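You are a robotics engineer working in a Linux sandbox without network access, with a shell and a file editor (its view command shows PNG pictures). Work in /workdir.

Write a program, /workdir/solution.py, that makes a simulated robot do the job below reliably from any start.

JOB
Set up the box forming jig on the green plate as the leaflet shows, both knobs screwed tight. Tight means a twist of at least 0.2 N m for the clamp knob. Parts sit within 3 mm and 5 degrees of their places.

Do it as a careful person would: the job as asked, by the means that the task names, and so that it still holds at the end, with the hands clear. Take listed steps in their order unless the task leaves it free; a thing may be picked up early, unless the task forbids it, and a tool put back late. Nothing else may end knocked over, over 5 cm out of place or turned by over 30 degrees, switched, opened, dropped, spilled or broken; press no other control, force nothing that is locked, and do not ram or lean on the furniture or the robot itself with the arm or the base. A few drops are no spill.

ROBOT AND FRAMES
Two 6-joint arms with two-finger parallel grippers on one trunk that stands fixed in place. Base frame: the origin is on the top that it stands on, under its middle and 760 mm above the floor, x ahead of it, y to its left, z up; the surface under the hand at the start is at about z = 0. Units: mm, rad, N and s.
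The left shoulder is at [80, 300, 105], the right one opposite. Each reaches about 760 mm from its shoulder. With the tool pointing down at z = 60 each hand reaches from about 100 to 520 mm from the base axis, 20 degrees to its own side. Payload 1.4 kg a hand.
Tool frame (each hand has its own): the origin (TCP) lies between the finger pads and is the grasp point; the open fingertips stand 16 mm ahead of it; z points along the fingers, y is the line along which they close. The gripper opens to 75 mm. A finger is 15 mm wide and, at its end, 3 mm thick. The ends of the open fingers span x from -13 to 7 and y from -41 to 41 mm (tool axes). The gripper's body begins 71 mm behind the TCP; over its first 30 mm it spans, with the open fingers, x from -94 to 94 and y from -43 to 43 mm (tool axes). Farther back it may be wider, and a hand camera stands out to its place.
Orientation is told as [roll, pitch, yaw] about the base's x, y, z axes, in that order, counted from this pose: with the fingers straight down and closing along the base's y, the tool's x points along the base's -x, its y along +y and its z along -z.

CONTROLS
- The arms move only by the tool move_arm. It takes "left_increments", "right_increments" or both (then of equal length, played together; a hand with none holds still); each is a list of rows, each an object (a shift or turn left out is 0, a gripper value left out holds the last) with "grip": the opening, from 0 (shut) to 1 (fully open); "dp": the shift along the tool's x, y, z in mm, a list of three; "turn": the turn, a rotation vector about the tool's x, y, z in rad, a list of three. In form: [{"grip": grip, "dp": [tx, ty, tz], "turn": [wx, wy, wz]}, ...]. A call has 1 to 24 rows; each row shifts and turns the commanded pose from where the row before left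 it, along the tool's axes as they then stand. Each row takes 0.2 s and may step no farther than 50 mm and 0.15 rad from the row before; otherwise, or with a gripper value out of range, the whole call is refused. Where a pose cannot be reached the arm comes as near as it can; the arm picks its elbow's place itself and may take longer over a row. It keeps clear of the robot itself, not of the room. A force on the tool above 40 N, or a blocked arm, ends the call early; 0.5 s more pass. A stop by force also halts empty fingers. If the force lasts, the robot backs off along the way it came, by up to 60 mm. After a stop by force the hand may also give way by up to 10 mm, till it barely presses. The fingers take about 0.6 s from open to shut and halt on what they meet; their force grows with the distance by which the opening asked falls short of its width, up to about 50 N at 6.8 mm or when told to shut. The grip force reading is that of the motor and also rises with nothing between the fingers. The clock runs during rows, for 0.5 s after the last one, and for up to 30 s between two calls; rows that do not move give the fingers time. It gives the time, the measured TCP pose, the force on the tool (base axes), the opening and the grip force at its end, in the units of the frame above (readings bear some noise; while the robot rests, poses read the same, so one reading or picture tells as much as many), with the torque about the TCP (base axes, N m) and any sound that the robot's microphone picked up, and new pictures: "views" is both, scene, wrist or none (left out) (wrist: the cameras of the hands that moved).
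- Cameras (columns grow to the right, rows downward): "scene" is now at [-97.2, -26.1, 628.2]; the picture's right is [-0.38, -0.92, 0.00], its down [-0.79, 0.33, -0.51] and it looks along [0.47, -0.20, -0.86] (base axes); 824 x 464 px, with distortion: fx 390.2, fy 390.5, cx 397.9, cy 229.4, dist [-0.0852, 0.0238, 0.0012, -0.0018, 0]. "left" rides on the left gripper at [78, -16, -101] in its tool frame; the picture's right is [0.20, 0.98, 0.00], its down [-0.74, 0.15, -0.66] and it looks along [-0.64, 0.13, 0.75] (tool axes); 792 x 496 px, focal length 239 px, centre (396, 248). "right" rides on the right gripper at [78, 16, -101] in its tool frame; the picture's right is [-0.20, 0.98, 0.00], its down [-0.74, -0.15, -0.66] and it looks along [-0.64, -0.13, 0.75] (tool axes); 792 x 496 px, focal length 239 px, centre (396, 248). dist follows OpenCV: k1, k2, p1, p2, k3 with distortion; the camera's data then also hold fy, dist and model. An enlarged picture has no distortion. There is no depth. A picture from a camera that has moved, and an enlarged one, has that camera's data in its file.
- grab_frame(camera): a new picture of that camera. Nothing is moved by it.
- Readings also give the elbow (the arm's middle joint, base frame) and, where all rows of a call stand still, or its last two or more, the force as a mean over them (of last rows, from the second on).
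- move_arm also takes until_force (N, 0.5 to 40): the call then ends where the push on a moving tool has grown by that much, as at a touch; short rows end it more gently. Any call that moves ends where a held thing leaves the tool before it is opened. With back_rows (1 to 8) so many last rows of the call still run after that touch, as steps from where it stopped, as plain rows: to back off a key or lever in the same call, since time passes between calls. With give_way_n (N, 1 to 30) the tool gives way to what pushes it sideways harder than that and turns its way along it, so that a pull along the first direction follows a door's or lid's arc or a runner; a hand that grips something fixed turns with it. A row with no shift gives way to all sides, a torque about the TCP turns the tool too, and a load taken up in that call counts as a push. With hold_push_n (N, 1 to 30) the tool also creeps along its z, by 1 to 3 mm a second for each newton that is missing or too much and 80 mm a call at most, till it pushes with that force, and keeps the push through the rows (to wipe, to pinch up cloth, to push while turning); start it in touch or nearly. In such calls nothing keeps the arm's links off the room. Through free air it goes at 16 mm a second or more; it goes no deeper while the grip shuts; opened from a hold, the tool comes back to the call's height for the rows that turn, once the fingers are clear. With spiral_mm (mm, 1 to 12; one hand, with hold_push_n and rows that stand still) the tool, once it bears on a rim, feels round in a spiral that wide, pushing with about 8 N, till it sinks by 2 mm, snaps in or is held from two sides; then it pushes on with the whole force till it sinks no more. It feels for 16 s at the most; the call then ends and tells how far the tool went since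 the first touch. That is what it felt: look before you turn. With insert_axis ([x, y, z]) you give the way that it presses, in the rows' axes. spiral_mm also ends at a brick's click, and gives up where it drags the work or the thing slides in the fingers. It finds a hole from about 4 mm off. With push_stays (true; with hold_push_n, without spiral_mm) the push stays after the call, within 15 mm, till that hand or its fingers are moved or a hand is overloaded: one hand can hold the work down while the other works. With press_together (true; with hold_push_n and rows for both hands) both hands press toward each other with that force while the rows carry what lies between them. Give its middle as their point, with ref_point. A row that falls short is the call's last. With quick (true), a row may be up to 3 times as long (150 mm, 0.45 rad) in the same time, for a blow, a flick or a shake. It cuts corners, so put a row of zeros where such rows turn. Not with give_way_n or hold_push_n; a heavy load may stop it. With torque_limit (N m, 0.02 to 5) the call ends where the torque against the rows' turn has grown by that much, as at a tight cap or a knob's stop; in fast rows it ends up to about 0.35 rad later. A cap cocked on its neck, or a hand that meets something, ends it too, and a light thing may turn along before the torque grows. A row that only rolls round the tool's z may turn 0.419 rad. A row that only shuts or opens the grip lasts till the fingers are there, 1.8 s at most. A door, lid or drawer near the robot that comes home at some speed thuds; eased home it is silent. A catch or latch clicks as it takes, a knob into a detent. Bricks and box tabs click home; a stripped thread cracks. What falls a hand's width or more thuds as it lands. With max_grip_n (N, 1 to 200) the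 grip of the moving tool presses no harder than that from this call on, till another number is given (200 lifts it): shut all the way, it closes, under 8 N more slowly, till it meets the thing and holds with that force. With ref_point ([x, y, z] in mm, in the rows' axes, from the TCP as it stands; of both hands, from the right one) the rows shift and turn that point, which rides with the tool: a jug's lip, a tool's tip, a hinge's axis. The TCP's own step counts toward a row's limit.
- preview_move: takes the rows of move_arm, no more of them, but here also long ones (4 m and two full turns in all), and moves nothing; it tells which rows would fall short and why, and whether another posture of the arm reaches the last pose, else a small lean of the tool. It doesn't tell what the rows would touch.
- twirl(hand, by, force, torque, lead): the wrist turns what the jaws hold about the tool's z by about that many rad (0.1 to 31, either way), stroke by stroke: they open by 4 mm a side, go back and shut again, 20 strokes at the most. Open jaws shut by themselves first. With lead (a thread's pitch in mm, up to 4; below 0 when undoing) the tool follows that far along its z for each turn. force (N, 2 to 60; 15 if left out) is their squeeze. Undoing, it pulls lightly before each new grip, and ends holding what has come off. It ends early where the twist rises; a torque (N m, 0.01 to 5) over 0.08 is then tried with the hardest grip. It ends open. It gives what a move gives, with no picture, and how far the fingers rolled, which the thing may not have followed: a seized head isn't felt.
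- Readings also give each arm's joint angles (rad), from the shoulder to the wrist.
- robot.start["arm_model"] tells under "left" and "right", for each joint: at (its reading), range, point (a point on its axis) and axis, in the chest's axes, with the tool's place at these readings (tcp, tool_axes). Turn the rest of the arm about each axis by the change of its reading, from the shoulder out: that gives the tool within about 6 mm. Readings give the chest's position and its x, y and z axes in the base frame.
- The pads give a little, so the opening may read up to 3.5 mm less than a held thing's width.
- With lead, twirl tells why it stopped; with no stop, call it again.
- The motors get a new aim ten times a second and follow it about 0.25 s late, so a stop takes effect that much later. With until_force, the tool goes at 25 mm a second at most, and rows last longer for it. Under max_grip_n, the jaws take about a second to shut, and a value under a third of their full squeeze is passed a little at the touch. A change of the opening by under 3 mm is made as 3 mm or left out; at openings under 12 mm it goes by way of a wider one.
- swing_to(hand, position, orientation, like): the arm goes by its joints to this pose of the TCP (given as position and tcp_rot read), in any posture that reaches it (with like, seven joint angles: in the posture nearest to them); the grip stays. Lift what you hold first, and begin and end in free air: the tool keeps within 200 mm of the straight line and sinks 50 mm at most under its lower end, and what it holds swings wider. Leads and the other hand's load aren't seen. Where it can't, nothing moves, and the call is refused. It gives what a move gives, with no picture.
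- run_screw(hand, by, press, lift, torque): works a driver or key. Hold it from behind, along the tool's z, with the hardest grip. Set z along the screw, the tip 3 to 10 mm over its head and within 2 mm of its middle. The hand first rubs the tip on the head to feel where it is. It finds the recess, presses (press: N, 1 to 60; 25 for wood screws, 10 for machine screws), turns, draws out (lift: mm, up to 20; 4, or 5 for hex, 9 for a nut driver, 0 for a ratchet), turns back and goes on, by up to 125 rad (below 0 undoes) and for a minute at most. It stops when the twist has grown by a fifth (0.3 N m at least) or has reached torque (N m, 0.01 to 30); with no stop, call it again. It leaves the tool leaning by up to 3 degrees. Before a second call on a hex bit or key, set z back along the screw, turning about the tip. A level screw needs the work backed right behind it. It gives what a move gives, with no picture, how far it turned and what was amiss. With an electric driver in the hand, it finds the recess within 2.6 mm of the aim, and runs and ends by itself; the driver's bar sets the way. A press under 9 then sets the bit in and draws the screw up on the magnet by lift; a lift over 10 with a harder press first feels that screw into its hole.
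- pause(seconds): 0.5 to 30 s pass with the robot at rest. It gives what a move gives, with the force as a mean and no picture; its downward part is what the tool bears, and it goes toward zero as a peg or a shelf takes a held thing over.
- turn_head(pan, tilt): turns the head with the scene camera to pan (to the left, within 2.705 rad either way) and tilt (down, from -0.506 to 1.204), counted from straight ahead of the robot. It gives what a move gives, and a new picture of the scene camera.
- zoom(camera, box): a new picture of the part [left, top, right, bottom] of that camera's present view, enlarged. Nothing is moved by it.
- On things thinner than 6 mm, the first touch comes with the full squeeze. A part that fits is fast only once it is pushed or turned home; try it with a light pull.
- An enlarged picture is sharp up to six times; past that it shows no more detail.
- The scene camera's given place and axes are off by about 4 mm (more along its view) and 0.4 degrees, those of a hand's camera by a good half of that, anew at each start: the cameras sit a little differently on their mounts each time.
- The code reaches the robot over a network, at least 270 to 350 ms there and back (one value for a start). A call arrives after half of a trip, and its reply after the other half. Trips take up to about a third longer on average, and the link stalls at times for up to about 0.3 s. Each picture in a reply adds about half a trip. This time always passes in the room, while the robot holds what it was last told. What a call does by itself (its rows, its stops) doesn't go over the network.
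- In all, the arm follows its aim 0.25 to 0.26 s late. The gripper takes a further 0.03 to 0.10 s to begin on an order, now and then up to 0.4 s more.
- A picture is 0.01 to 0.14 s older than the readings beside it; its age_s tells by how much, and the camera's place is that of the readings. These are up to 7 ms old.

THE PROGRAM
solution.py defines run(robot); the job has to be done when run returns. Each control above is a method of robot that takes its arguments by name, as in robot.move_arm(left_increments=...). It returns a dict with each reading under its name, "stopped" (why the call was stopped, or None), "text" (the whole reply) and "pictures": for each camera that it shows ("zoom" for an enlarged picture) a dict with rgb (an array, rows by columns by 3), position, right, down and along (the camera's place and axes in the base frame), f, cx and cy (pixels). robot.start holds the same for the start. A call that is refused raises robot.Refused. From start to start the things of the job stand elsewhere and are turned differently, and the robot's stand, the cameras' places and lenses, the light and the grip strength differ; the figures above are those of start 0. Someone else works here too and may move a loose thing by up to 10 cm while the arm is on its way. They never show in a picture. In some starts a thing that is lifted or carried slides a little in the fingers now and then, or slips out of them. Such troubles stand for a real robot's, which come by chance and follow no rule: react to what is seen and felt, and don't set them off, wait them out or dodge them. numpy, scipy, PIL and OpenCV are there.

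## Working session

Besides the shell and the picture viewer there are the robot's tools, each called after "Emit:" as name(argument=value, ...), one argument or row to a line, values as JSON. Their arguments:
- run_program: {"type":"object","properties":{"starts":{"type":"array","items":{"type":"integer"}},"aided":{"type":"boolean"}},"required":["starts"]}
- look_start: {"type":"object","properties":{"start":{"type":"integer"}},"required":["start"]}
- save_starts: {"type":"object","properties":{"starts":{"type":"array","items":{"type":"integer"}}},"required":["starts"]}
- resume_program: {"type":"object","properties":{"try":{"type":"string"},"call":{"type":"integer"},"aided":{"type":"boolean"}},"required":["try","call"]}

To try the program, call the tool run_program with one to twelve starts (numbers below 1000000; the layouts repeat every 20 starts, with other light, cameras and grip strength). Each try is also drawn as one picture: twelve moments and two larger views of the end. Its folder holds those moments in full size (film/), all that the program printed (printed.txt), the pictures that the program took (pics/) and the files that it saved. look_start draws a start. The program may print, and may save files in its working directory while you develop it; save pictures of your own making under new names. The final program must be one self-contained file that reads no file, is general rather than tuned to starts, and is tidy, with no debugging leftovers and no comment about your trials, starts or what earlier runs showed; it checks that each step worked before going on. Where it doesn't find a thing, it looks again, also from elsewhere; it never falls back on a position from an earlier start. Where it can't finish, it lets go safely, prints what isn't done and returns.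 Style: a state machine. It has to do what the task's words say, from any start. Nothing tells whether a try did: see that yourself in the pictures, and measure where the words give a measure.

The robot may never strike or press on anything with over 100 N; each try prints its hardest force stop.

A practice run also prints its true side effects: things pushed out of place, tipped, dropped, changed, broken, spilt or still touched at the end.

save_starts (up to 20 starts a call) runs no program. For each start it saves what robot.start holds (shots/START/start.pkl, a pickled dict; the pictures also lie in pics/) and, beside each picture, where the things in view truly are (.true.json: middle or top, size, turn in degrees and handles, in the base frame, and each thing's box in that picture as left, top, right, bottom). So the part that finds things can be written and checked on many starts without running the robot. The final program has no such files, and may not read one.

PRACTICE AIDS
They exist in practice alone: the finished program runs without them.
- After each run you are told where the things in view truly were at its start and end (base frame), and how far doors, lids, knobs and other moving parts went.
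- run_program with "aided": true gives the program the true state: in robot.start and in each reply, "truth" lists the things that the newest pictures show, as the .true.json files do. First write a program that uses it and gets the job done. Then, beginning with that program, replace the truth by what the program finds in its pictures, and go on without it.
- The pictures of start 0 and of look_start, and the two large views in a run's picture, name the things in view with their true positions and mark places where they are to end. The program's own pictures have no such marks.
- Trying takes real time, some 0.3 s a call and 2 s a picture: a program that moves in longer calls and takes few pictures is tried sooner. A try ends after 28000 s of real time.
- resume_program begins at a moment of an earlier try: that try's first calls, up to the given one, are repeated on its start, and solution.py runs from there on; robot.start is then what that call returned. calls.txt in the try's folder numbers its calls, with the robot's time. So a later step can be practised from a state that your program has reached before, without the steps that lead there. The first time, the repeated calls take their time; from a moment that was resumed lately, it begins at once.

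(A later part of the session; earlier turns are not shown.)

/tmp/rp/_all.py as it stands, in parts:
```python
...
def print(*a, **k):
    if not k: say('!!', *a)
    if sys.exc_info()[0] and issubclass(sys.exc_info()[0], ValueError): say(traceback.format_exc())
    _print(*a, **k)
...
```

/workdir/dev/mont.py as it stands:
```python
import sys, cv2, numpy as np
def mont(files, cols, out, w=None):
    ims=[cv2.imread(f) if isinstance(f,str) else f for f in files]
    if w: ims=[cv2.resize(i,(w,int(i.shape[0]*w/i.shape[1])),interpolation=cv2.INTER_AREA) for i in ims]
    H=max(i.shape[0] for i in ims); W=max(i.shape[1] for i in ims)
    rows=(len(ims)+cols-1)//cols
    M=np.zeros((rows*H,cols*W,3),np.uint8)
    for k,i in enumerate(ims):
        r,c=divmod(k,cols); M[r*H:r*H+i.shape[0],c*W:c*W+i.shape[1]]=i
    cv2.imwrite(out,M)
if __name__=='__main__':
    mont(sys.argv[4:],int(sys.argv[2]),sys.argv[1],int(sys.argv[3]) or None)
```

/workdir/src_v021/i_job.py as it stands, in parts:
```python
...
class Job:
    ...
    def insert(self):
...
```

```bash
cd /workdir; cat dev/dev.py dev/rp.py dev/m.py
```

```text
# ---------------------------------------------------------------- development wrapper
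import sys, pickle, time, os, glob, traceback
np.set_printoptions(linewidth=200, suppress=True, precision=1)
np.set_printoptions(legacy='1.25')
def dg(t): return np.concatenate([t[:3], t[3:] / DEG])
class Log:
    def __init__(s, robot, n0=0):
        s.r = robot; s.start = robot.start; s.last = robot.start; s.Refused = robot.Refused; s.n = n0; s.notes = []
    def __getattr__(s, name):
        def f(**k):
            r = getattr(s.r, name)(**k); s.n += 1
            if 'replay' not in vars(type(s.r)):
                with open('replies.pkl', 'ab') as f: pickle.dump((s.n, name, k, {q: ({c: {a: b for a, b in p.items() if a != 'rgb'} for c, p in v.items()} if q == 'pictures' else v) for q, v in r.items()}), f)
            if 'left_position' in r or 'right_position' in r: s.last = {**s.last, **r}
            odd = {q: v for q, v in r.items() if v and 'joints allow' not in q and not q.startswith(('left_', 'right_', 'chest', 'head')) and q not in ('t', 'text', 'pictures', 'truth')}
            if odd: say('   #%d %s' % (s.n, name), str(odd.get('stopped') or odd)[:110])
            return r
        return f
class P(pickle.Pickler):
    def persistent_id(s, o):
        if isinstance(o, Log): return ('robot',)
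        if isinstance(o, type) and globals().get(o.__name__) is o and o.__module__ == __name__: return ('class', o.__name__)
        if isinstance(o, Shape):
            for k, v in SHAPES.items():
                if v is o: return ('shape', k)
        if isinstance(o, Fit): return ('none',)
class U(pickle.Unpickler):
    def persistent_load(s, p):
        return {'robot': lambda: s.R, 'class': lambda: globals()[p[1]], 'shape': lambda: SHAPES[p[1]], 'none': lambda: None}[p[0]]()
OUT = []
def say(*a):
    with open('log.txt', 'a') as f: print(*a, file=f)
def overlay(fits, name):
    pics = list(dict.fromkeys(p for fit in fits for p, _ in fit.views)); ims = []
    for pic in pics:
        k = 2 if pic.size[0] < 1000 else 1
        im = cv2.resize(pic.rgb[..., ::-1], None, fx=k, fy=k, interpolation=cv2.INTER_CUBIC).copy()
        for s in [s for fit in fits for s in fit.sights if s.picture is pic]:
            px = s.locate()[0]; sure = s.sure
            for p, u in zip(px, sure):
                cv2.circle(im, tuple((((p + 0.5) * k - 0.5) * 16).round().astype(int)), 16, (0, 255, 0) if u > 0.5 else (0, 0, 255), -1, cv2.LINE_AA, 4)
        cv2.imwrite(name + 'z' * len(ims) + '.jpg', im, [cv2.IMWRITE_JPEG_QUALITY, 85]); ims.append(im)
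def sup(fit, *b): return '%.2f/%d' % fit.support(*b)
_look = Bench.look
def look(self, arm, focus=None, *a, **k):
    t0 = time.process_time(); J = self.robot.job
    V = _look(self, arm, focus, *a, **k); C = V.mapping
    n = self.robot.n; overlay([V.fit] + ([V.held] if arm.load else []), 'v%03d' % n)
    line = '  v%d %.1fs plate %s C %s' % (n, time.process_time() - t0, sup(V.fit, self.plate), dg(difference(C @ arm.pose, arm.pose)))
    if focus: line += ' focus %s at %s tilt %.1f' % (sup(V.fit, focus), focus.pose[:3, 3], tilt_of(focus.pose) / DEG)
    if focus and J.state == 'release': line += ' seat %s' % dg(difference(focus.pose, J.plan.outcome))
    if arm.load: line += ' held %s slip %s off %s' % (sup(V.held), dg(difference(arm.load.pose @ inverse(arm.load.taken), np.eye(4))), dg(difference(inverse(C) @ arm.pose @ arm.load.pose, J.plan.target)))
    low = ['%s:%s' % (getattr(b, 'kind', 'plate'), sup(V.fit, b)) for b in V.fit.bodies if V.fit.support(b)[0] < 0.4 and V.fit.support(b)[1] > 30]
    say(line, 'LOW' if low else '', *low)
    return V
Bench.look = look
_spot = Bench.spot
def spot(self, finder, *a, **k):
    t0 = time.process_time(); old = list(self.loose); _spot(self, finder, *a, **k)
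    f = Fit([(finder.picture, finder.camera)], self.jig() + self.loose, {finder.camera: spread(0.01, 0.01, 0.001, 0.001)}).solve(0); overlay([f], 's%03d' % self.robot.n)
    tr = self.robot.last.get('truth') or []
    say('  s%d %.1fs plate' % (self.robot.n, time.process_time() - t0), self.plate.pose[:3, 3], '%.1f' % (yaw_of(self.plate.pose) / DEG), *['| %s %s t%.0f q%.2f' % (p.kind, p.pose[:3, 3].round(), tilt_of(p.pose) / DEG, p.quality) for p in self.loose if p not in old],
        'MISSING' * any(self.missing(k) for k in PINCHES), *[k for k in PINCHES if self.missing(k)])
    if getattr(self, 'check', None): say('  seated', *[sup(self.check, b) for b in self.check.bodies], '| open', *['%s %.2f/%.2f' % (s.kind, *vars(s).pop('quality')) for s in self.slots if 'quality' in vars(s)]); self.check = None
Bench.spot = spot
_print = print
def print(*a, **k):
    if not k: say('!!', *a)
    if sys.exc_info()[0] and issubclass(sys.exc_info()[0], ValueError): say(traceback.format_exc())
    _print(*a, **k)
_step = Job.step
def step(self):
    R = self.robot; R.job = self
    with open('ck%03d_%s.pkl' % (R.n, self.state), 'wb') as f: P(f).dump(self)
    st = self.state; say('#%d t=%.0f %s' % (R.n, R.last['t'], st)); t0 = time.process_time()
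    _step(self)
    if st in ('choose', 'approach') and self.state in ('approach', 'grip') and self.plan:
        T = self.plan; say('%s %s %s cost %.1f w %s steep %.0f from %s to %s %s %.1fs' % ('==' if st == 'choose' else '  =', T.part.kind, T.arm.name, T.cost, T.width, math.acos(min(1, -(T.part.pose @ T.grasp)[2, 2])) / DEG, T.part.pose[:3, 3], T.target[:3, 3], 'slot' if T.slot else 'STAGE', time.process_time() - t0))
    if st == 'tighten' and hasattr(self, 'twists'): say('  twists', np.round(np.array(self.twists) * 100)); del self.twists
    if st in ('insert', 'thread') and self.plan.arm.load: say('  height %.1f' % self.height(), R.last[self.plan.arm.name + '_ft_force'])
Job.step = step
def run(robot):
    R = Log(robot)
    if RESUME:
        d, n = RESUME; R.n = n
        with open(sorted(glob.glob('/workdir/runs/%s*/ck%03d_*.pkl' % (d, n)), key=os.path.getmtime)[-1], 'rb') as f:
            u = U(f); u.R = R; job = u.load()
        for a in job.arms: vars(a).setdefault('shunned', [])
        vars(job).setdefault('doubts', 0); vars(job.bench).setdefault('spare', []); job.plan and vars(job.plan).setdefault('outcome', job.plan.target)
    else: job = Job(R)
    R.job = job
    try: (experiment if EXPERIMENT else Job.run)(job)
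    finally: say('end t=%.0f calls %d' % (R.last['t'], R.n))
"""Replay tool: from rp import *; looks(run) yields (job, arm, focus, pictures...)"""
import sys,os,glob,pickle,json,re,types
import numpy as np, cv2
sys.path.insert(0,'/workdir/dev')
from mont import mont
code=''.join(open(f).read() for f in sorted(glob.glob('/workdir/src/[a-z]_*.py'))+['/workdir/dev/dev.py'])+'\nRESUME=None;EXPERIMENT=False\n'
os.makedirs('/tmp/rp',exist_ok=True); os.chdir('/tmp/rp'); open('/tmp/rp/_all.py','w').write(code)
exec(compile(code,'/tmp/rp/_all.py','exec'),globals())
class Refused(Exception): pass
class Diverged(Exception): pass
class Replay:
    replay=True; Refused=Refused
    def __init__(s,d):
        s.d=d=glob.glob('/workdir/runs/%s*'%d)[0]; s.R={}
        files=[f for f in sorted(glob.glob(d+'/pics/*.png'),key=lambda f:int(f.split('/')[-1].split('_')[0])) if '/000_' not in f]
        s.old=not os.path.exists(d+'/replies.pkl')
        if s.old:
            for l in open(d+'/calls.txt'):
                w=l.split(); r={}; k={}
                if w[3] in('grab_frame','zoom','turn_head'):
                    f=files.pop(0); c=f.split('_')[-1][:-4]; r={'pictures':{c:{**json.load(open(f[:-3]+'json')),'file':f}}}; k={'camera':c}
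                s.R[int(w[0])]=(w[3],k,r)
        with open('/dev/null' if s.old else d+'/replies.pkl','rb') as f:
            while True:
                try: n,name,k,r=pickle.load(f)
                except EOFError: break
                for c,p in (r.get('pictures') or {}).items(): p['file']=files.pop(0); assert c in p['file'].split('/')[-1]
                s.R[n]=(name,k,r)
        s.start=pickle.load(open('/workdir/shots/%d/start.pkl'%(int(d.split('start')[-1])%20),'rb')); s.n=0
    def reply(s,n):
        r=dict(s.R[n][2]); r['pictures']={c:{**p,'rgb':cv2.imread(p['file'])[...,::-1].copy()} for c,p in (r.get('pictures') or {}).items()}
        return r
    def __getattr__(s,name):
        def f(**k):
            s.n+=1
            if s.R[s.n][0]!=name: raise Diverged('%d: %s, was %s'%(s.n,name,s.R[s.n][0]))
            return s.reply(s.n)
        return f
    def cks(s): return sorted((int(m.group(1)),os.path.getmtime(f),m.group(2),f) for f in glob.glob(s.d+'/ck*.pkl') for m in [re.search(r'ck(\d+)_(\w+)',f)])
    def job(s,n,state=None):
        f=[c for c in s.cks() if c[0]<=n and state in (None,c[2])][-1]; s.n=f[0]; L=Log(s,f[0])
        with open(f[3],'rb') as h: u=U(h); u.R=L; j=u.load()
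        for a in j.arms: vars(a).setdefault('shunned',[])
        vars(j).setdefault('doubts',0); vars(j.bench).setdefault('spare',[]); j.plan and vars(j.plan).setdefault('outcome',j.plan.target); L.job=j; return j
    def at_look(s,n):
        """job as it was when the picture of call n (grab_frame) was asked for"""
        while s.R[n][0]=='zoom': n-=1
        j=s.job(n-1)
        for m in range(s.n+1,n):
            if s.R[m][0]=='move_arm':
                for a in j.arms:
                    if a.name+'_increments' in s.R[m][1]: a.note(s.R[m][2])
        s.n=j.robot.n=n-1
        if s.old:
            a=[a for a in j.arms if a.name==s.R[n][1]['camera']][0]; a.angles=a.chain.angles(Picture(s.reply(n)['pictures'][a.name]).told@inverse(a.model.mount))
            if j.state=='approach': a.width=j.plan.width+PLAY
        return j,[a for a in j.arms if a.name==s.R[n][1]['camera']][0]
def relook(R,n):
    j,a=R.at_look(n); b=j.bench; focus=j.plan.part if j.state in('approach','grip','release') else None
    if j.state=='release':
        focus.pose=j.plan.outcome; focus.loosen(2,3,3,3); b.loose.append(focus); a.width=a.load.width+PLAY; a.load=None
    if j.state=='tighten':
        focus=next(s for s in b.slots if s.part and not s.done).part; focus.doubt=spread(.5,4,.5,14); a.width=42
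    return j,a,focus,b.look(a,focus)
def looks_of(R,kind):
    k=None; st=None
    for l in open(R.d+'/log.txt'):
        m=re.match(r'== (\w+)',l); k=m.group(1) if m else k
        m=re.match(r'#\d+ t=\d+ (\w+)',l); st=m.group(1) if m else st
        m=re.match(r'  v(\d+)',l)
        if m and k==kind: yield int(m.group(1)),st
def tail():
    print_=_print; print_(open('/tmp/rp/log.txt').read(),end=''); os.remove('/tmp/rp/log.txt')
if os.path.exists('log.txt'): os.remove('log.txt')
print=_print
import sys,cv2,glob,numpy as np
sys.path.insert(0,'/workdir/dev')
from mont import mont
# m.py run cols x0,y0,x1,y1 n n n
d=glob.glob('/workdir/runs/%s*'%sys.argv[1])[0]; box=[int(v) for v in sys.argv[3].split(',')]
ims=[cv2.imread(d+'/v%03d.jpg'%int(n))[box[1]:box[3],box[0]:box[2]] for n in sys.argv[4:]]
c=int(sys.argv[2]); s=min(1,1500/(c*ims[0].shape[1]))
mont([cv2.resize(i,None,fx=s,fy=s,interpolation=cv2.INTER_AREA) for i in ims],c,'/workdir/out/a.png')
```

```bash
cd /workdir; grep -n "stick" runs/021_start78/log.txt | head -80 | cut -c1-260
```

```text
2:  s6 12.6s plate [ 290.7 -153.3   -0. ] -90.3 | former [ 412. -447.    8.] t2 q0.65 | stick [ 214. -448.    6.] t0 q0.62 | block [290.  52.   4.] t1 q0.76 | block [196. 140.   5.] t2 q0.74 | block [280. 153.   8.] t2 q0.71 | block [199.  36.   6.] t1 q0.70 |
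188:== stick right cost 0.7 w 21 steep 16 from [ 214.2 -447.     7.1] to [ 290.2 -276.9    8. ] slot 0.3s
191:  = stick right cost 0.5 w 21 steep 15 from [ 221.4 -445.     9.4] to [ 290.2 -276.9    8. ] slot 1.1s
238:  v603 0.5s plate 0.80/100 C [ 0.5  0.9  0.4  0.  -0.1  0.1] focus 0.19/164 at [ 290.2 -276.9    8. ] tilt 0.0 seat [ 0. -0. -0. -0. -0. -0.] LOW stick:0.19/164
239:!! Setback in state release: the stick is not where it was put
242:  s610 1.6s plate [ 290.1 -154.7   -0. ] -90.0 | stick [ 276. -257.    9.] t27 q0.59 
243:  seated 0.71/154 0.53/126 0.81/117 0.83/117 0.79/129 0.77/140 0.80/122 0.64/73 0.75/80 0.73/158 | open block 0.00/0.10 block 0.00/0.17 block 0.00/0.13 block 0.00/0.18 stick 0.01/0.14
245:== stick right cost 1.6 w 21 steep 3 from [ 275.6 -257.2    8.9] to [ 290.1 -278.3    8. ] slot 0.3s
249:  = stick right cost 2.9 w 21 steep 11 from [ 267.2 -253.5    6.3] to [ 290.1 -278.3    8. ] slot 2.3s
```

```bash
cd /workdir; sed -n 186,275p runs/021_start78/log.txt | cut -c1-250
```

```text
  v475 0.5s plate 0.63/9 C [ 0.5 -0.  -0.2  0.  -0.  -0. ] focus 0.83/110 at [ 291.8 -154.6    6.9] tilt 0.5 seat [ 1.1 -1.3 -1.1  0.3 -0.4  0.1] 
#475 t=970 choose
== stick right cost 0.7 w 21 steep 16 from [ 214.2 -447.     7.1] to [ 290.2 -276.9    8. ] slot 0.3s
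#475 t=970 approach
  v479 0.7s plate 0.64/155 C [ 0.5  0.4  0.6 -0.1 -0.1  0.1] focus 0.68/160 at [ 221.4 -445.     9.4] tilt 0.0 
  = stick right cost 0.5 w 21 steep 15 from [ 221.4 -445.     9.4] to [ 290.2 -276.9    8. ] slot 1.1s
#479 t=977 grip
  v483 0.6s plate 0.62/141 C [ 0.9  0.5  0.1 -0.1 -0.1  0.2] focus 0.67/160 at [ 222.9 -445.     8.5] tilt 0.0 
#488 t=990 carry
#489 t=993 aim
  v491 0.5s plate 0.64/123 C [ 0.4 -0.5 -0.2 -0.2 -0.2  0.1] held 0.77/76 slip [-0.7  0.1  0.5 -0.2  5.   0.2] off [-6.7  6.7 40.7  4.   3.6 -0. ] 
  v495 0.6s plate 0.80/123 C [ 0.5 -0.1 -0.3 -0.2 -0.1  0.2] held 0.74/77 slip [-0.5  0.1  0.3 -0.2  4.8  0.2] off [ 0.1 -0.6 29.2 -0.1 -0.2  0. ] 
#495 t=997 insert
  height 24.0 [-1.9, -0.2, 12.5]
#497 t=1002 retry
#501 t=1007 aim
  v503 0.5s plate 0.64/119 C [ 0.2 -0.1 -0.1 -0.2 -0.2  0.1] held 0.75/78 slip [-0.3  0.3 -0.4  0.4  5.7 -0.4] off [-3.8  2.  31.2  0.4  1.7  0.5] 
  v509 0.5s plate 0.70/119 C [ 0.4 -0.5 -0.3 -0.1 -0.1 -0.1] held 0.74/80 slip [-0.4  0.3 -0.3  0.4  5.9 -0.4] off [-0.8  0.9 28.3  0.2  0.1 -0. ] 
#509 t=1013 insert
  height 22.8 [-2.7, -2.4, 10.8]
#511 t=1018 retry
#514 t=1022 aim
  v516 0.5s plate 0.57/109 C [ 0.5 -0.8 -0.2 -0.2 -0.1 -0.1] held 0.74/81 slip [-0.2  0.7 -1.4  1.1  8.5 -1.5] off [-6.8  3.4 28.5  1.3  3.3  0.8] 
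  v523 0.5s plate 0.53/118 C [ 0.4 -0.7 -0.1 -0.1 -0.1 -0.1] held 0.73/81 slip [-0.3  0.6 -1.7  0.9  9.3 -1.3] off [-2.8  1.5 29.3  0.7  0.7 -0. ] 
  v527 0.6s plate 0.54/119 C [ 0.4 -0.3 -0.1 -0.1 -0.1 -0. ] held 0.72/81 slip [-0.4  0.5 -1.8  0.6 10.5 -1. ] off [-2.2  1.3 28.8  1.   0.4 -0.2] 
  v531 0.6s plate 0.59/118 C [ 0.4  0.  -0.2 -0.2 -0.1 -0. ] held 0.72/83 slip [-0.5  0.5 -1.7  0.6 10.6 -1. ] off [-1.7 -0.8 27.8 -0.2  0.1  0. ] 
#531 t=1038 insert
  height 23.9 [-1.5, -0.8, 11.1]
#533 t=1043 retry
#536 t=1047 aim
  v538 0.6s plate 0.51/118 C [ 0.4  0.1 -0.1 -0.1 -0.1  0.1] held 0.69/83 slip [-0.2  0.8 -2.3  1.1 10.8 -1.8] off [-2.5  1.7 29.8 -0.2  1.2  0.5] 
  v543 0.5s plate 0.54/119 C [ 0.3  0.2 -0.  -0.1 -0.1  0.1] held 0.69/84 slip [-0.4  0.7 -2.   1.  11.7 -1.7] off [-0.2 -0.7 28.5  0.7  0.3 -0.1] 
#543 t=1052 insert
  height 21.7 [-2.1, -1.1, 10.4]
#545 t=1057 retry
#549 t=1062 aim
  v551 0.6s plate 0.77/69 C [ 0.2 -0.9 -0.1 -0.2 -0.  -0.1] held 0.73/86 slip [-2.5 -0.   5.9  0.3 30.  -0.6] off [-16.1  18.5  29.2  14.1  12.2  -0.1] 
  v559 0.6s plate 0.84/79 C [ 0.3 -0.1 -0.  -0.1 -0.1 -0.1] held 0.74/96 slip [-5.  -0.3  7.6  0.2 32.7 -0.2] off [ 0.9  0.5 29.   2.   1.5 -0.4] 
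  v563 0.5s plate 0.83/74 C [ 0.2  0.3  0.1 -0.2  0.1  0.1] held 0.70/96 slip [-3.2 -0.1  7.2  0.3 30.8 -0.5] off [ 2.2 -1.4 27.8 -1.5 -1.2  0.2] 
  v567 0.5s plate 0.84/77 C [ 0.5 -0.2  0.1 -0.1 -0.   0. ] held 0.73/95 slip [-3.9 -0.2  7.   0.2 31.8 -0.3] off [ 1.2  1.3 29.5  0.6  0.4 -0.3] 
#567 t=1079 insert
  height 15.2 [-0.8, -1.6, 10.6]
#570 t=1087 retry
#574 t=1092 aim
  v576 0.6s plate 0.80/59 C [ 0.2 -0.6  0.1 -0.1 -0.1 -0.1] held 0.64/92 slip [-1.7  0.1  5.6  0.2 38.6 -0.6] off [-7.   9.4 30.5  4.8  4.9  0.3] 
  v581 0.5s plate 0.81/56 C [ 0.2  0.3 -0.3 -0.1 -0.  -0.1] held 0.68/97 slip [-4.3  0.1  5.5  0.2 40.3 -0.6] off [-1.2  1.1 30.6  1.1  1.1  0.2] 
  v585 0.5s plate 0.63/68 C [ 0.2  0.8 -0.1 -0.1 -0.  -0. ] held 0.60/92 slip [-4.4  0.2  0.4  0.6 27.1 -1.3] off [ 11.3 -11.8  33.9 -10.   -8.8   0.2] 
  v589 0.6s plate 0.38/122 C [ 0.1 -0.6 -0.  -0.1 -0.1 -0.2] held 0.46/77 slip [ 0.3 -0.4 -1.1  1.3  2.7 -1.1] off [ 22.1 -22.9  35.7 -18.  -16.5  -0.4] LOW plate:0.38/122
  v593 0.7s plate 0.70/67 C [-0.1 -1.1  0.1 -0.1 -0.1 -0.1] held 0.59/84 slip [ 0.7  0.2  1.2  0.4 27.1 -1. ] off [-26.   30.5  34.1  18.   16.9   0.5] 
#596 t=1116 insert
  height -2.8 [-0.8, 1.3, 1.9]
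#599 t=1121 release
  v603 0.5s plate 0.80/100 C [ 0.5  0.9  0.4  0.  -0.1  0.1] focus 0.19/164 at [ 290.2 -276.9    8. ] tilt 0.0 seat [ 0. -0. -0. -0. -0. -0.] LOW stick:0.19/164
!! Setback in state release: the stick is not where it was put
#603 t=1124 recover
#605 t=1128 survey
  s610 1.6s plate [ 290.1 -154.7   -0. ] -90.0 | stick [ 276. -257.    9.] t27 q0.59 
  seated 0.71/154 0.53/126 0.81/117 0.83/117 0.79/129 0.77/140 0.80/122 0.64/73 0.75/80 0.73/158 | open block 0.00/0.10 block 0.00/0.17 block 0.00/0.13 block 0.00/0.18 stick 0.01/0.14
#610 t=1134 choose
== stick right cost 1.6 w 21 steep 3 from [ 275.6 -257.2    8.9] to [ 290.1 -278.3    8. ] slot 0.3s
#610 t=1134 approach
  v614 0.7s plate 0.51/250 C [ 0.4  1.2 -0.2  0.1 -0.  -0.2] focus 0.74/244 at [ 267.9 -254.1    5.1] tilt 48.1 
  v618 0.7s plate 0.83/162 C [-0.5  1.1  0.1  0.1  0.  -0.4] focus 0.74/248 at [ 267.2 -253.5    6.3] tilt 50.6 
  = stick right cost 2.9 w 21 steep 11 from [ 267.2 -253.5    6.3] to [ 290.1 -278.3    8. ] slot 2.3s
#618 t=1151 grip
  v622 0.7s plate 0.82/160 C [-0.9  0.9  0.   0.1  0.2 -0.3] focus 0.75/244 at [ 265.7 -253.4    8. ] tilt 53.1 
#626 t=1163 carry
#627 t=1167 aim
  v629 0.5s plate 0.74/73 C [-0.3  1.1 -0.1 -0.1 -0.   0. ] held 0.80/91 slip [-1.9  0.1  3.4 -0.1  1.7  0.4] off [-1.5 -0.2 38.6  1.9  1.1 -0.5] 
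  v635 0.6s plate 0.68/76 C [ 0.1  1.4  0.2 -0.1 -0.1  0. ] held 0.78/93 slip [-1.9  0.1  2.9 -0.1  1.1  0.2] off [-0.1 -0.6 29.  -0.7 -0.4  0.2] 
#635 t=1174 insert
  height 22.4 [-1.8, -0.2, 7.6]
#637 t=1179 retry
#640 t=1183 aim
  v642 0.5s plate 0.62/68 C [ 0.4  0.5  0.  -0.1 -0.  -0.1] held 0.80/90 slip [-1.8  0.1  2.6  0.2  5.5 -0.6] off [-7.4  7.6 30.2  3.4  4.2  0.7] 
  v647 0.5s plate 0.70/60 C [ 0.3  0.4 -0.1 -0.  -0.1 -0.1] held 0.80/91 slip [-2.2  0.2  2.5  0.2  5.7 -0.7] off [ 0.7 -0.2 29.7 -0.1  0.1  0.2] 
#647 t=1188 insert
  height 22.1 [-1.8, 1.4, 7.1]
#649 t=1194 retry
#653 t=1198 aim
  v655 0.5s plate 0.73/54 C [ 0.2  0.9 -0.3 -0.  -0.1 -0. ] held 0.76/91 slip [-2.   0.5  1.4  0.2  9.4 -1. ] off [-3.8  5.3 32.5  2.4  2.8  0.6] 
  v660 0.5s plate 0.75/53 C [ 0.3  1.6 -0.1 -0.  -0.1  0.1] held 0.75/93 slip [-0.7  0.8  1.3  0.2  8.9 -1.3] off [-1.1 -0.6 27.1 -0.5 -0.3  0.2] 
#660 t=1203 insert
  height 17.1 [0.4, -4.2, 11.7]
#664 t=1212 retry
#670 t=1220 aim
  v672 0.5s plate 0.73/58 C [ 0.4  0.3 -0.  -0.  -0.1 -0.1] held 0.77/93 slip [-2.5  0.3  1.9  0.2  7.  -0.7] off [ 0.2 -2.6 29.6 -1.  -1.2 -0.3] 
  v678 0.5s plate 0.70/57 C [ 0.2  0.3 -0.1 -0.  -0.  -0.1] held 0.78/91 slip [-2.2  0.4  1.9  0.2  6.8 -0.8] off [ 0.3 -1.9 28.6 -0.1  0.  -0.1] 
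#678 t=1226 insert
  height 22.0 [-0.7, -0.6, 6.3]
```

```bash
cd /workdir; cat src/c_fit.py
```

```text
# ---------------------------------------------------------------- pictures and model fitting

class Picture:
    """A picture without distortion. Pixel coordinates count from the middle of the first pixel."""

    def __init__(self, data):
        self.rgb = np.ascontiguousarray(data['rgb'])
        self.f, self.centre = data['f'], np.array([data['cx'], data['cy']]) - 0.5
        self.size = np.array(self.rgb.shape[1::-1])
        if data.get('dist') is not None:
            lens = np.array([[self.f, 0, self.centre[0]], [0, data.get('fy', self.f), self.centre[1]], [0, 0, 1]])
            plain = lens.copy()
            plain[1, 1] = self.f
            self.rgb = cv2.undistort(self.rgb, lens, np.asarray(data['dist'], float), None, plain)
        self.told = pose(upright(np.transpose([data['right'], data['down'], data['along']])), data['position'])
        self.smooth = cv2.GaussianBlur(self.rgb.astype(np.float32), (0, 0), 0.7)
        self.distances, self.hues = {}, None

    def project(self, local):
        return self.centre + self.f * local[..., :2] / np.maximum(local[..., 2:], 1.0)

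    def rays(self, pixels):
        plane = (np.asarray(pixels, float) - self.centre) / self.f
        return np.concatenate([plane, np.ones(plane.shape[:-1] + (1,))], -1)

    def contains(self, pixels, margin=0):
        return np.all((pixels >= margin) & (pixels <= self.size - 1 - margin), -1)

    def sample(self, pixels, image=None):
        image = self.smooth if image is None else image
        rows = pixels.reshape(len(pixels), -1, 2).astype(np.float32)
        values = cv2.remap(image, rows, None, cv2.INTER_LINEAR, borderMode=cv2.BORDER_REPLICATE)
        return values.reshape(pixels.shape[:-1] + image.shape[2:])

    def colours(self):
        """For each of COLOURS, how well each pixel of the picture at half its size matches it."""
        if self.hues is None:
            hue, saturation, value = cv2.split(cv2.cvtColor(self.smooth[::2, ::2] + 20, cv2.COLOR_RGB2HSV))
            values = (np.where(hue > 340, hue - 360, hue), saturation, np.log(value - 17))

            def match(ranges):
                return np.prod([np.clip(1 + np.minimum(value - low, high - value) / soft, 0, 1)
                                for value, (low, high), soft in zip(values, ranges, (7, 0.12, 0.3))], 0)

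            self.hues = np.array([np.max([match(ranges) for ranges in colour], 0) for colour in COLOURS.values()])
        return self.hues

    def edge_distances(self, shrink):
        """Quarter pixels to the nearest edge of each of eight directions, in the picture shrunk by this factor."""
        if shrink not in self.distances:
            image = self.smooth
            if shrink > 1:
                image = cv2.GaussianBlur(image, (0, 0), 0.6 * shrink)[::shrink, ::shrink]
            level = cv2.GaussianBlur(image.mean(2), (0, 0), 3) + 25
            xx = xy = yy = 0
            for channel in cv2.split(image):
                gx, gy = (cv2.Sobel(channel, cv2.CV_32F, 1 - i, i) / level for i in (0, 1))
                xx, xy, yy = xx + gx * gx, xy + gx * gy, yy + gy * gy
            angle, power = 0.5 * np.arctan2(2 * xy, xx - yy), np.sqrt(xx + yy) * 1000
            steps = [np.clip(power * trig(angle), -3e4, 3e4).astype(np.int16) for trig in (np.cos, np.sin)]
            rows, columns = np.nonzero(cv2.Canny(*steps, 260, 480, L2gradient=True))
            maps = self.distances[shrink] = np.ones((8,) + angle.shape, np.uint8)
            for i, blank in enumerate(maps):
                blank[rows, columns] = np.abs(wrap(angle[rows, columns] - i * math.pi / 8, math.pi)) > 0.33
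                maps[i] = np.minimum(4 * cv2.distanceTransform(blank, cv2.DIST_L2, 3), 255).round()
        return self.distances[shrink]


def mosaic(overview, closeups):
    """One large picture from a camera's whole view and enlarged parts of it."""
    whole = Picture(overview)
    scale = closeups[0]['f'] / whole.f
    size = tuple(int(pixels * scale) for pixels in whole.size)
    centre, canvas = whole.centre * scale, np.zeros(size[::-1] + (3,), np.uint8)
    for part in [whole] + [Picture(closeup) for closeup in closeups]:
        ratio = closeups[0]['f'] / part.f
        mapping = np.column_stack([np.eye(2) * ratio, centre - part.centre * ratio])
        cv2.warpAffine(part.rgb, mapping, size, canvas, cv2.INTER_LINEAR, cv2.BORDER_TRANSPARENT)
    return Picture({**closeups[0], 'rgb': canvas, 'cx': centre[0] + 0.5, 'cy': centre[1] + 0.5})


class Body:
    """A shape at a pose. A camera is a body without a shape."""

    def __init__(self, shape, frame):
        self.shape, self.pose = shape, frame


def hidden(eye, points, bodies):
    """Which of the points lie behind one of the bodies, seen from the eye."""
    result = np.zeros(len(points), bool)
    ends = points + unit(eye - points) * 1.2
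    for body in bodies:
        back = inverse(body.pose)
        start = carry(back, eye)
        ways = carry(back, ends) - start
        for planes, middle, radius, _ in body.shape.solids:
            share = np.clip(ways @ (middle - start) / (ways * ways).sum(1), 0, 1)
            near = np.flatnonzero(np.linalg.norm(start + ways * share[:, None] - middle, axis=1) < radius)
            if len(near):
                rate = ways[near] @ planes[:, :3].T
                rate[np.abs(rate) < 1e-9] = 1e-9
                cut = -(planes[:, :3] @ start + planes[:, 3]) / rate
                enter = np.where(rate < 0, cut, 0).max(1)
                leave = np.where(rate > 0, cut, 1).min(1)
                result[near] |= enter < leave
    return result


class Sight:
    """The lines of one body that one picture should show, and the edges found near them."""

    def __init__(self, picture, camera, body, blockers):
        self.picture, self.camera, self.body = picture, camera, body
        eye = camera.pose[:3, 3]
        lines = body.shape.lines_from(carry(inverse(body.pose), eye))
        lines = lines[(lines[:, 2] > body.shape.sunk) | (tilt_of(body.pose) > 20 * DEG)]
        local = carry(inverse(camera.pose) @ body.pose, lines[:, :3])
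        lines = lines[(local[:, 2] > 25) & picture.contains(picture.project(local), 4)]
        self.lines = lines[~hidden(eye, carry(body.pose, lines[:, :3]), blockers)]
        self.weight = self.lines[:, 7]
        self.found = self.strength = self.pixels = self.normal = self.scale = self.sure = None

    def locate(self):
        """Pixels of the lines, and their rates of change with the twists of the body and of the camera."""
        world = carry(self.body.pose, self.lines[:, :3])
        axes = self.camera.pose[:3, :3]
        local = (world - self.camera.pose[:3, 3]) @ axes
        depth = np.maximum(local[:, 2], 1.0)
        rate = (axes.T[None, :2] - local[:, :2, None] / depth[:, None, None] * axes[:, 2]) \
            * (self.picture.f / depth)[:, None, None]
        rates = {}
        for mover, sign in ((self.body, 1), (self.camera, -1)):
            lever = (world - mover.pose[:3, 3])[:, None]
            rates[mover] = sign * np.concatenate([rate, np.cross(lever, rate)], 2)
        return self.picture.project(local), rates

    def aim(self):
        self.pixels, rates = self.locate()
        rate = rates[self.body][:, :, :3]
        along = unit(np.einsum('nij,nj->ni', rate, self.lines[:, 3:6] @ self.body.pose[:3, :3].T))
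        self.normal = np.stack([-along[:, 1], along[:, 0]], 1)
        self.scale = np.linalg.norm(np.einsum('ni,nij->nj', self.normal, rate), axis=1)
        return along, rate

    def measure(self, reach):
        """Finds the four strongest edges, or bright stripes, within reach pixels across each line."""
        along, rate = self.aim()
        stripe = self.lines[:, 6] > 0
        across = np.cross(self.lines[:, 3:6], UP) @ self.body.pose[:3, :3].T
        width = np.abs(np.einsum('ni,nij,nj->n', self.normal, rate, across)) * self.lines[:, 6]
        step = np.where(stripe, np.maximum(width / 2.5, 0.7), np.maximum(1.0, reach / 16))
        count = int(min(reach, 16)) + 4
        offsets = np.arange(-count, count + 1)[None] * step[:, None]
        grid = self.pixels[:, None, None] + offsets[:, :, None, None] * self.normal[:, None, None] \
            + np.array([-1.5, 0, 1.5])[None, None, :, None] * along[:, None, None]
        patch = self.picture.sample(grid)
        profile = patch.mean(2)
        level = profile.mean(2)
        level = (level[:, :-6] + level[:, 6:]) / 2 + 25
        change = np.linalg.norm(profile[:, 4:-2] - profile[:, 2:-4], axis=2) / level
        sideways = np.linalg.norm(patch[:, 3:-3, 2] - patch[:, 3:-3, 0], axis=2) / level * 0.67
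        white = profile.min(2)
        glare = stripe & (np.median(white, axis=1) > 150)
        self.weight = self.lines[:, 7] * ~glare
        ridge = (white[:, 2:-4] + white[:, 3:-3] + white[:, 4:-2]) / 3
        response = np.where(stripe[:, None], (ridge - (white[:, :-6] + white[:, 6:]) / 2) / level, change)
        clean = np.where(stripe[:, None], (ridge - np.maximum(white[:, :-6], white[:, 6:])) / level - 0.04,
                         change - 0.8 * sideways)
        before, middle, after = response[:, :-2], response[:, 1:-1], response[:, 2:]
        power = np.where((middle >= before) & (middle > after), np.maximum(clean[:, 1:-1] - 0.025, 0), 0)
        fine = 0.5 * (before - after) / np.minimum(before - 2 * middle + after, -1e-6)
        place = offsets[:, 4:-4] + np.clip(fine, -0.5, 0.5) * step[:, None]
        best = np.argsort(-power, axis=1)[:, :4]
        power = np.take_along_axis(power, best, 1)
        self.found = np.take_along_axis(place, best, 1)
        self.strength = power / (power + 0.08)

    def match(self, pixels, tolerance):
        """For each line: how far its edge lies across it, how sure that edge is, and the noise, in pixels."""
        noise = np.hypot(0.5, 0.22 * self.scale)
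        gap = self.found - ((pixels - self.pixels) * self.normal).sum(1)[:, None]
        votes = self.strength * np.exp(-0.5 * gap ** 2 / (tolerance ** 2 + noise ** 2)[:, None])
        total = votes.sum(1) + 1e-9
        return (votes * gap).sum(1) / total, total / (total + 0.15), noise


class Fit:
    """Moves bodies and cameras until the models lie on the edges in the pictures.

    doubts gives the covariance of each pose that may move. Blockers only hide things, riders do so from the camera.
    """

    def __init__(self, views, bodies, doubts, blockers=(), riders=()):
        self.views, self.bodies, self.blockers, self.riders = views, list(bodies), list(blockers), riders
        self.free, self.origin = list(doubts), [body.pose for body in doubts]
        self.prior = np.linalg.inv(block_diag(*doubts.values()))
        self.information, self.sights, self.score = self.prior, [], 0.0

    def sight_all(self):
        self.sights = []
        for picture, camera in self.views:
            riding = [Body(rider.shape, camera.pose @ rider.pose) for rider in self.riders]
            for body in self.bodies:
                sight = Sight(picture, camera, body, self.bodies + self.blockers + riding)
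                if len(sight.lines):
                    self.sights.append(sight)

    def jacobian(self, sight):
        pixels, rates = sight.locate()
        blank = np.zeros((len(pixels), 2, 6))
        return pixels, np.concatenate([rates.get(body, blank) for body in self.free], 2)

    def place(self, twists):
        for body, origin, twist in zip(self.free, self.origin, twists.reshape(-1, 6)):
            body.pose = nudged(origin, twist)

    def twists(self):
        return np.concatenate([difference(body.pose, origin) for body, origin in zip(self.free, self.origin)])

    def search(self, keep):
        """Rough search through the whole doubt; gives the best few twists that differ clearly."""
        random = np.random.default_rng(0)
        root = np.linalg.cholesky(np.linalg.inv(self.prior))
        share = max(1, sum(len(sight.lines) for sight in self.sights) // 260)
        terms = []
        for sight in self.sights:
            sight.aim()
            pixels, rates = self.jacobian(sight)
            heading = np.arctan2(sight.normal[:, 1], sight.normal[:, 0])
            bins = np.round(heading / (math.pi / 8)).astype(int) % 8
            terms.append((sight.picture, pixels[::share], rates[::share] @ root, bins[::share], sight.weight[::share]))
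        rates = np.concatenate([term[2] for term in terms])
        metric = np.einsum('nij,nik->jk', rates, rates) / len(rates)
        sizes, modes = np.linalg.eigh(metric)
        sizes = np.sqrt(np.maximum(sizes, 1e-9))
        shrink = int(np.clip(sizes[-1] // 14, 1, 4))

        def merit(samples, blur):
            total = np.zeros(len(samples))
            for picture, pixels, rate, bins, weight in terms:
                maps = picture.edge_distances(shrink)
                moved = (pixels[None] + (samples @ modes.T @ rate.reshape(-1, len(sizes)).T)
                         .reshape(len(samples), -1, 2)) / shrink + 0.5
                column = np.clip(moved[..., 0].astype(int), 0, maps.shape[2] - 1)
                row = np.clip(moved[..., 1].astype(int), 0, maps.shape[1] - 1)
                total += (1 / (1 + (maps[bins[None], row, column] * (shrink / 4 / blur)) ** 2)) @ weight
            return total / sum(term[4].sum() for term in terms) - 0.004 * (samples ** 2).sum(1)

        def leaders(samples, merits, count, apart):
            chosen = []
            for i in np.argsort(-merits)[:400]:
                if all(length((samples[i] - samples[j]) * sizes) > apart for j in chosen):
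                    chosen.append(i)
                    if len(chosen) == count:
                        break
            return samples[chosen]

        blur = max(2.0, sizes[-1] / 5)
        samples = random.standard_normal((3000, len(sizes))) * np.where(sizes > blur, 1.3, 0.5)
        best = leaders(samples, merit(samples, blur), 12, 2 * blur)
        for _ in range(5):
            jitter = np.minimum(0.6, 0.8 * blur / sizes)
            samples = best[:, None] + random.standard_normal((len(best), 90, len(sizes))) * jitter
            samples[:, 0] = best
            blur = max(1.5 * shrink, blur * 0.7)
            merits = merit(samples.reshape(-1, len(sizes)), blur).reshape(len(best), -1)
            best = samples[np.arange(len(best)), merits.argmax(1)]
        return leaders(best, merits.max(1), keep, 3 * blur) @ modes.T @ root.T, 2.0 * shrink

    def refine(self, tolerance):
        for stage in (tolerance, tolerance / 2, tolerance / 5):
            self.sight_all()
            for sight in self.sights:
                sight.measure(3 * stage + 4)
            for narrowing in (1.0, 0.8, 0.6, 0.4):
                self.information, pull = self.prior.copy(), -self.prior @ self.twists()
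                self.score = 0.0
                for sight in self.sights:
                    pixels, rates = self.jacobian(sight)
                    gap, sure, noise = sight.match(pixels, stage * narrowing)
                    rows = np.einsum('ni,nij->nj', sight.normal, rates)
                    weight = sight.weight * sure / (noise ** 2 + 0.3 * (stage * narrowing) ** 2) / 4
                    self.information += rows.T @ (rows * weight[:, None])
                    pull += rows.T @ (weight * gap)
                    self.score += (sight.weight * (sure - 0.25)).sum()
                self.place(self.twists() + np.linalg.solve(self.information, pull))
        twists = self.twists()
        self.score -= twists @ self.prior @ twists

    def solve(self, tries=3, tolerance=3.0):
        """With tries, searches first and refines that many candidates; without, refines from where things are."""
        self.sight_all()
        starts = [self.twists()]
        if tries and self.sights:
            starts, tolerance = self.search(tries)
        results = []
        for start in starts:
            self.place(start)
            self.refine(tolerance)
            results.append((self.score, self.twists(), self.information, self.sights))
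        self.score, twists, self.information, self.sights = max(results, key=lambda result: result[0])
        self.place(twists)
        for sight in self.sights:
            sight.sure = sight.match(sight.locate()[0], 0.5)[1]
        return self

    def support(self, *bodies):
        """The share of the visible lines of these bodies, or of all, that lie on an edge, and the count of those lines."""
        found = total = 0.0
        for sight in self.sights:
            if sight.body in bodies or not bodies:
                found += (sight.weight * sight.sure).sum()
                total += sight.weight.sum()
        return found / max(total, 1e-9), total

    def closure(self, body):
        """The support of a body's lines in the direction in which it is weakest; a mere band or shadow has little."""
        found, total = np.zeros((2, 2)), np.eye(2) * 0.5
        for sight in self.sights:
            if sight.body is body:
                found += (sight.normal.T * sight.weight * sight.sure) @ sight.normal
                total += (sight.normal.T * sight.weight) @ sight.normal
        return eigh(found, total)[0][0]

    def covariance(self, body):
        i = 6 * self.free.index(body)
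        return np.linalg.inv(self.information)[i:i + 6, i:i + 6]
```

```bash
cd /workdir; for d in runs/020_* runs/021_*; do echo "$d: retries $(grep -c ' retry' $d/log.txt) stick-retries $(awk '/^== stick/{s=1} s&&/ retry/{n++} END{print n+0}' $d/log.txt) setbacks $(grep -c '^!! Setback' $d/log.txt) $(tail -1 $d/log.txt)"; done; sed -n 275,300p runs/021_start78/log.txt | cut -c1-220; python dev/m.py 021_start78 2 400,100,1200,800 495 509 635 647; ls runs/021_start78 | grep -c jpg
```

```text
runs/020_start44: retries 0 stick-retries 0 setbacks 2 end t=1002 calls 525
runs/020_start65: retries 0 stick-retries 0 setbacks 0 end t=888 calls 452
runs/020_start66: retries 0 stick-retries 0 setbacks 1 end t=1054 calls 558
runs/020_start69: retries 0 stick-retries 0 setbacks 0 end t=957 calls 507
runs/020_start72: retries 1 stick-retries 0 setbacks 3 end t=1350 calls 642
runs/020_start74: retries 0 stick-retries 0 setbacks 0 end t=938 calls 490
runs/020_start75: retries 0 stick-retries 0 setbacks 14 end t=1997 calls 806
runs/020_start77: retries 0 stick-retries 0 setbacks 1 end t=1087 calls 591
runs/021_start61: retries 0 stick-retries 0 setbacks 0 end t=931 calls 483
runs/021_start68: retries 0 stick-retries 0 setbacks 0 end t=882 calls 469
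runs/021_start76: retries 2 stick-retries 0 setbacks 0 end t=984 calls 528
runs/021_start78: retries 10 stick-retries 9 setbacks 1 end t=1283 calls 725
runs/021_start79: retries 1 stick-retries 0 setbacks 0 end t=927 calls 484
runs/021_start92: retries 0 stick-retries 0 setbacks 0 end t=888 calls 474
runs/021_start95: retries 1 stick-retries 0 setbacks 8 end t=1512 calls 727
runs/021_start97: retries 0 stick-retries 0 setbacks 0 end t=999 calls 514
  height 22.0 [-0.7, -0.6, 6.3]
#680 t=1231 retry
#684 t=1236 aim
  v686 0.6s plate 0.75/51 C [ 0.3  1.2 -0.2  0.  -0.1  0.1] held 0.83/89 slip [-7.  -0.1  6.9  0.1 20.  -0.2] off [-9.6  6.8 33.7  9.6  8.7 -0.6] 
  v694 0.5s plate 0.68/68 C [ 0.4  1.1 -0.4  0.  -0.   0.1] held 0.75/91 slip [-0.7  0.5  0.2  0.2  9.6 -1.2] off [ 4.9 -6.5 29.2 -8.3 -6.4  0.4] 
  v699 0.5s plate 0.73/56 C [ 0.6  0.6 -0.2 -0.  -0.1 -0.1] held 0.75/92 slip [-1.4  0.6  0.8  0.2 10.6 -1.2] off [ 0.8  0.8 29.   0.9  0.6  0.2] 
  v703 0.4s plate 0.72/57 C [ 0.4  1.2 -0.1 -0.  -0.1  0.1] held 0.74/92 slip [-1.3  0.7  0.8  0.2 10.5 -1.3] off [ 1.8 -1.1 28.3 -0.1  0.1 -0.3] 
  v711 0.5s plate 0.76/55 C [ 0.3  0.6 -0.1 -0.  -0.1 -0. ] held 0.84/90 slip [-7.5 -0.1  7.2  0.  20.3 -0.1] off [-2.6  5.5 31.6  7.4  6.3 -0.1] 
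#713 t=1267 insert
  height -0.0 [0.6, -0.5, 3.3]
#716 t=1272 release
  v720 0.5s plate 0.79/98 C [ 0.5  0.8 -0.5 -0.  -0.   0. ] focus 0.82/192 at [ 290.7 -279.1    8.7] tilt 0.0 seat [ 0.6 -0.8  0.8 -0.  -0.   0. ] 
#720 t=1275 choose
#720 t=1275 inspect
  s725 0.2s plate [ 288.4 -154.5   -0. ] -90.0 
  seated 0.67/144 0.79/126 0.81/117 0.83/117 0.81/129 0.80/140 0.79/122 0.66/73 0.75/79 0.75/158 0.70/82 | open
#725 t=1283 finish
!! The jig is set up.
end t=1283 calls 725
179
```

View /workdir/out/a.png

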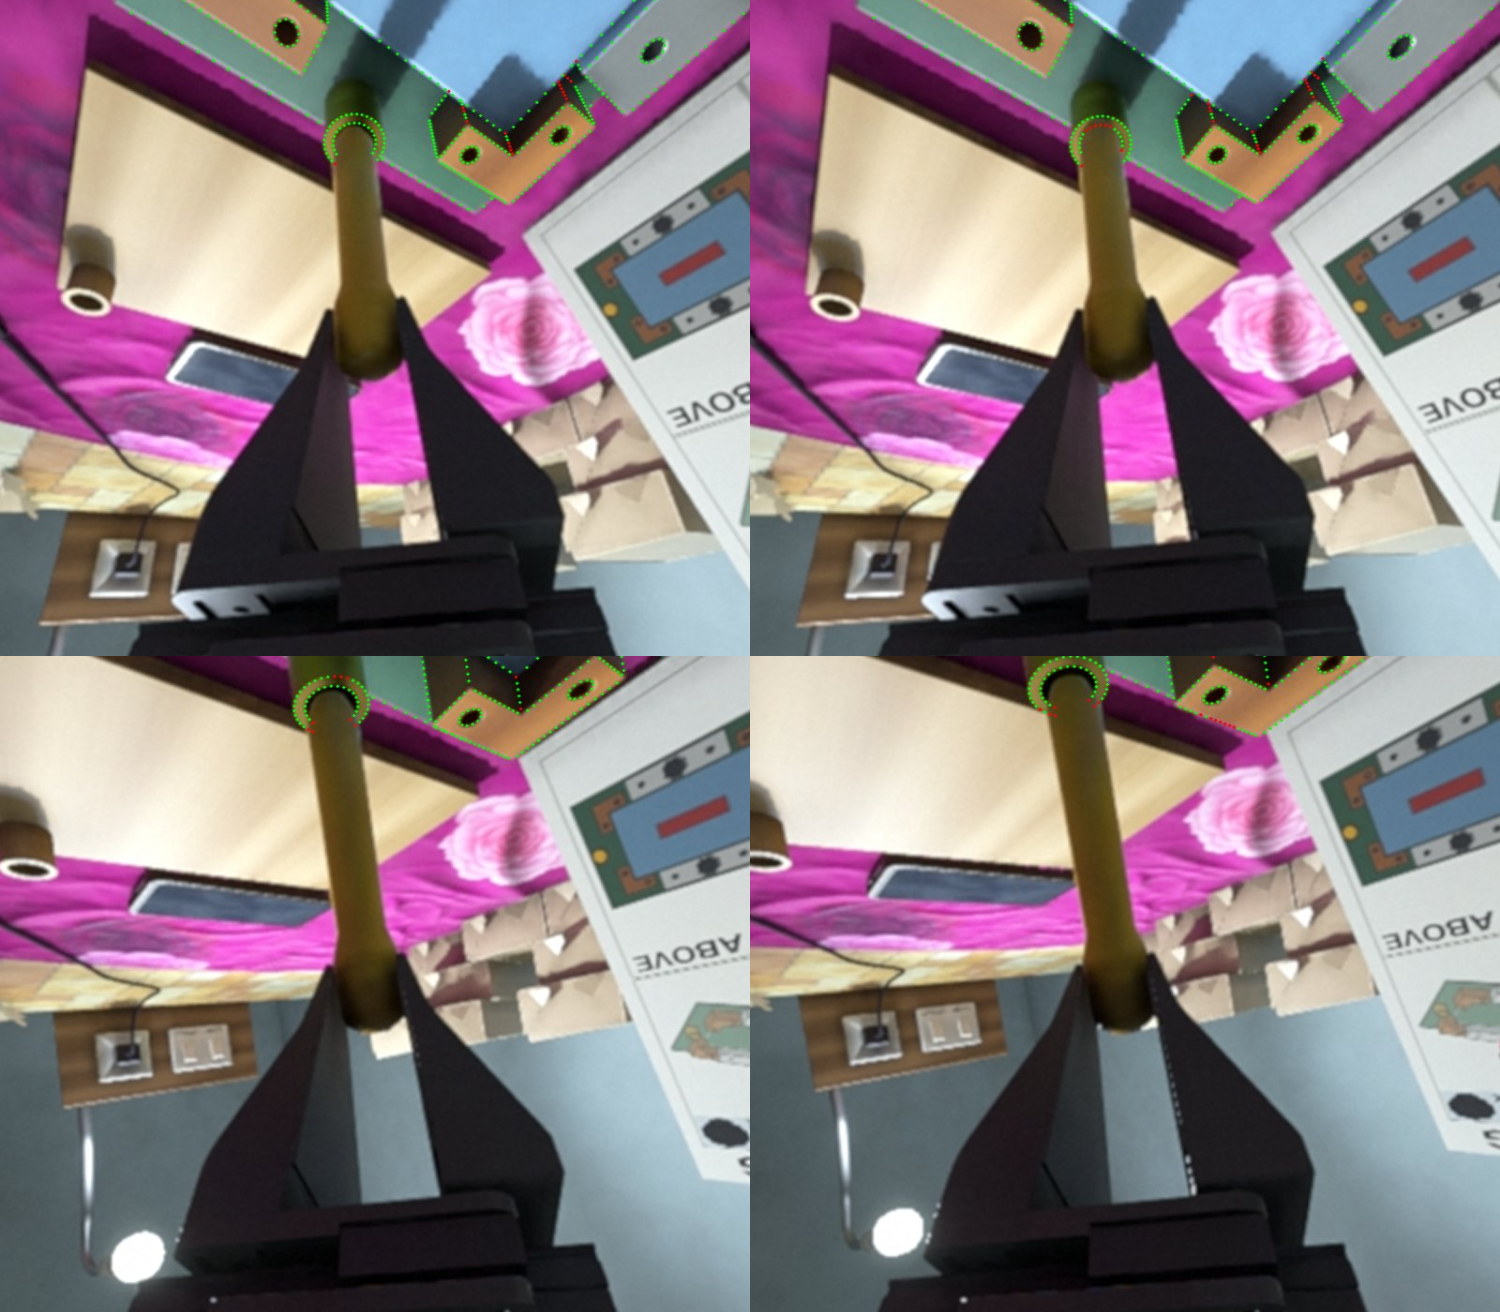

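```bash
cd /workdir; python - <<'E'
import sys,cv2
sys.path.insert(0,'dev')
from mont import mont
d='runs/021_start78/'
ims=[cv2.imread(d+'v%03dz.jpg'%n) for n in (495,509,531,635,647,678)]
print(ims[0].shape)
ims=[i[:, 500:1100] for i in ims]
ims=[cv2.resize(i,None,fx=0.8,fy=0.8,interpolation=cv2.INTER_AREA) for i in ims]
mont(ims,3,'out/a.png')
E
grep -n "stick" -A14 src/b_shapes.py | sed -n 1,80p
```

```text
(992, 1584, 3)
224:def stick_shape():
225-    """Where it stands upright, its tip is sunk in a cup or in the socket."""
226-    shape = Shape()
227-    shape.sunk = 12.0
228-    shape.solid([*circle(4.6, 0.3, 12), *circle(7.6, 6, 12), *circle(7.6, 78, 12)])
229-    shape.solid([*circle(10, 78, 12), *circle(10, 94, 12), *circle(5, 100, 12)])
230-    dome = [(94 + 7.7 * math.sin(turn), 10.5 * math.cos(turn)) for turn in np.linspace(0, math.pi / 2, 30)]
231-    shape.lathe(0, 0, [(0, 5), (6, 8), (70, 8), (78, 10.5), *dome])
232-    shape.paint_round('yellow', 5.5, [10, 28, 40, 52, 64])
233-    shape.paint_round('yellow', 8, [80, 97])
234-    return shape
235-
236-
237-def leaflet_shape():
238-    """A sheet with eight panels that leans back, away from its lower edge."""
--
253:          'former': former_shape(), 'stick': stick_shape(), 'leaflet': leaflet_shape()}
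254-
255-
256-def stand_shape(feet):
257-    """The head's pole and the feet of the arms."""
258-    shape = Shape()
259-    shape.post(0, 0, 55, (0, 25))
260-    shape.solid([*circle(30, 0, 12), *circle(30, 300, 12) - [100, 0, 0]])
261-    for x, y, _ in feet:
262-        shape.box((x - 38, x + 38), (y - 102, y + 102), (0, 12))
263-        shape.post(x, y, 46, (0, 130))
264-    return shape
265-
266-
267-def finger_points(opening, side):
```

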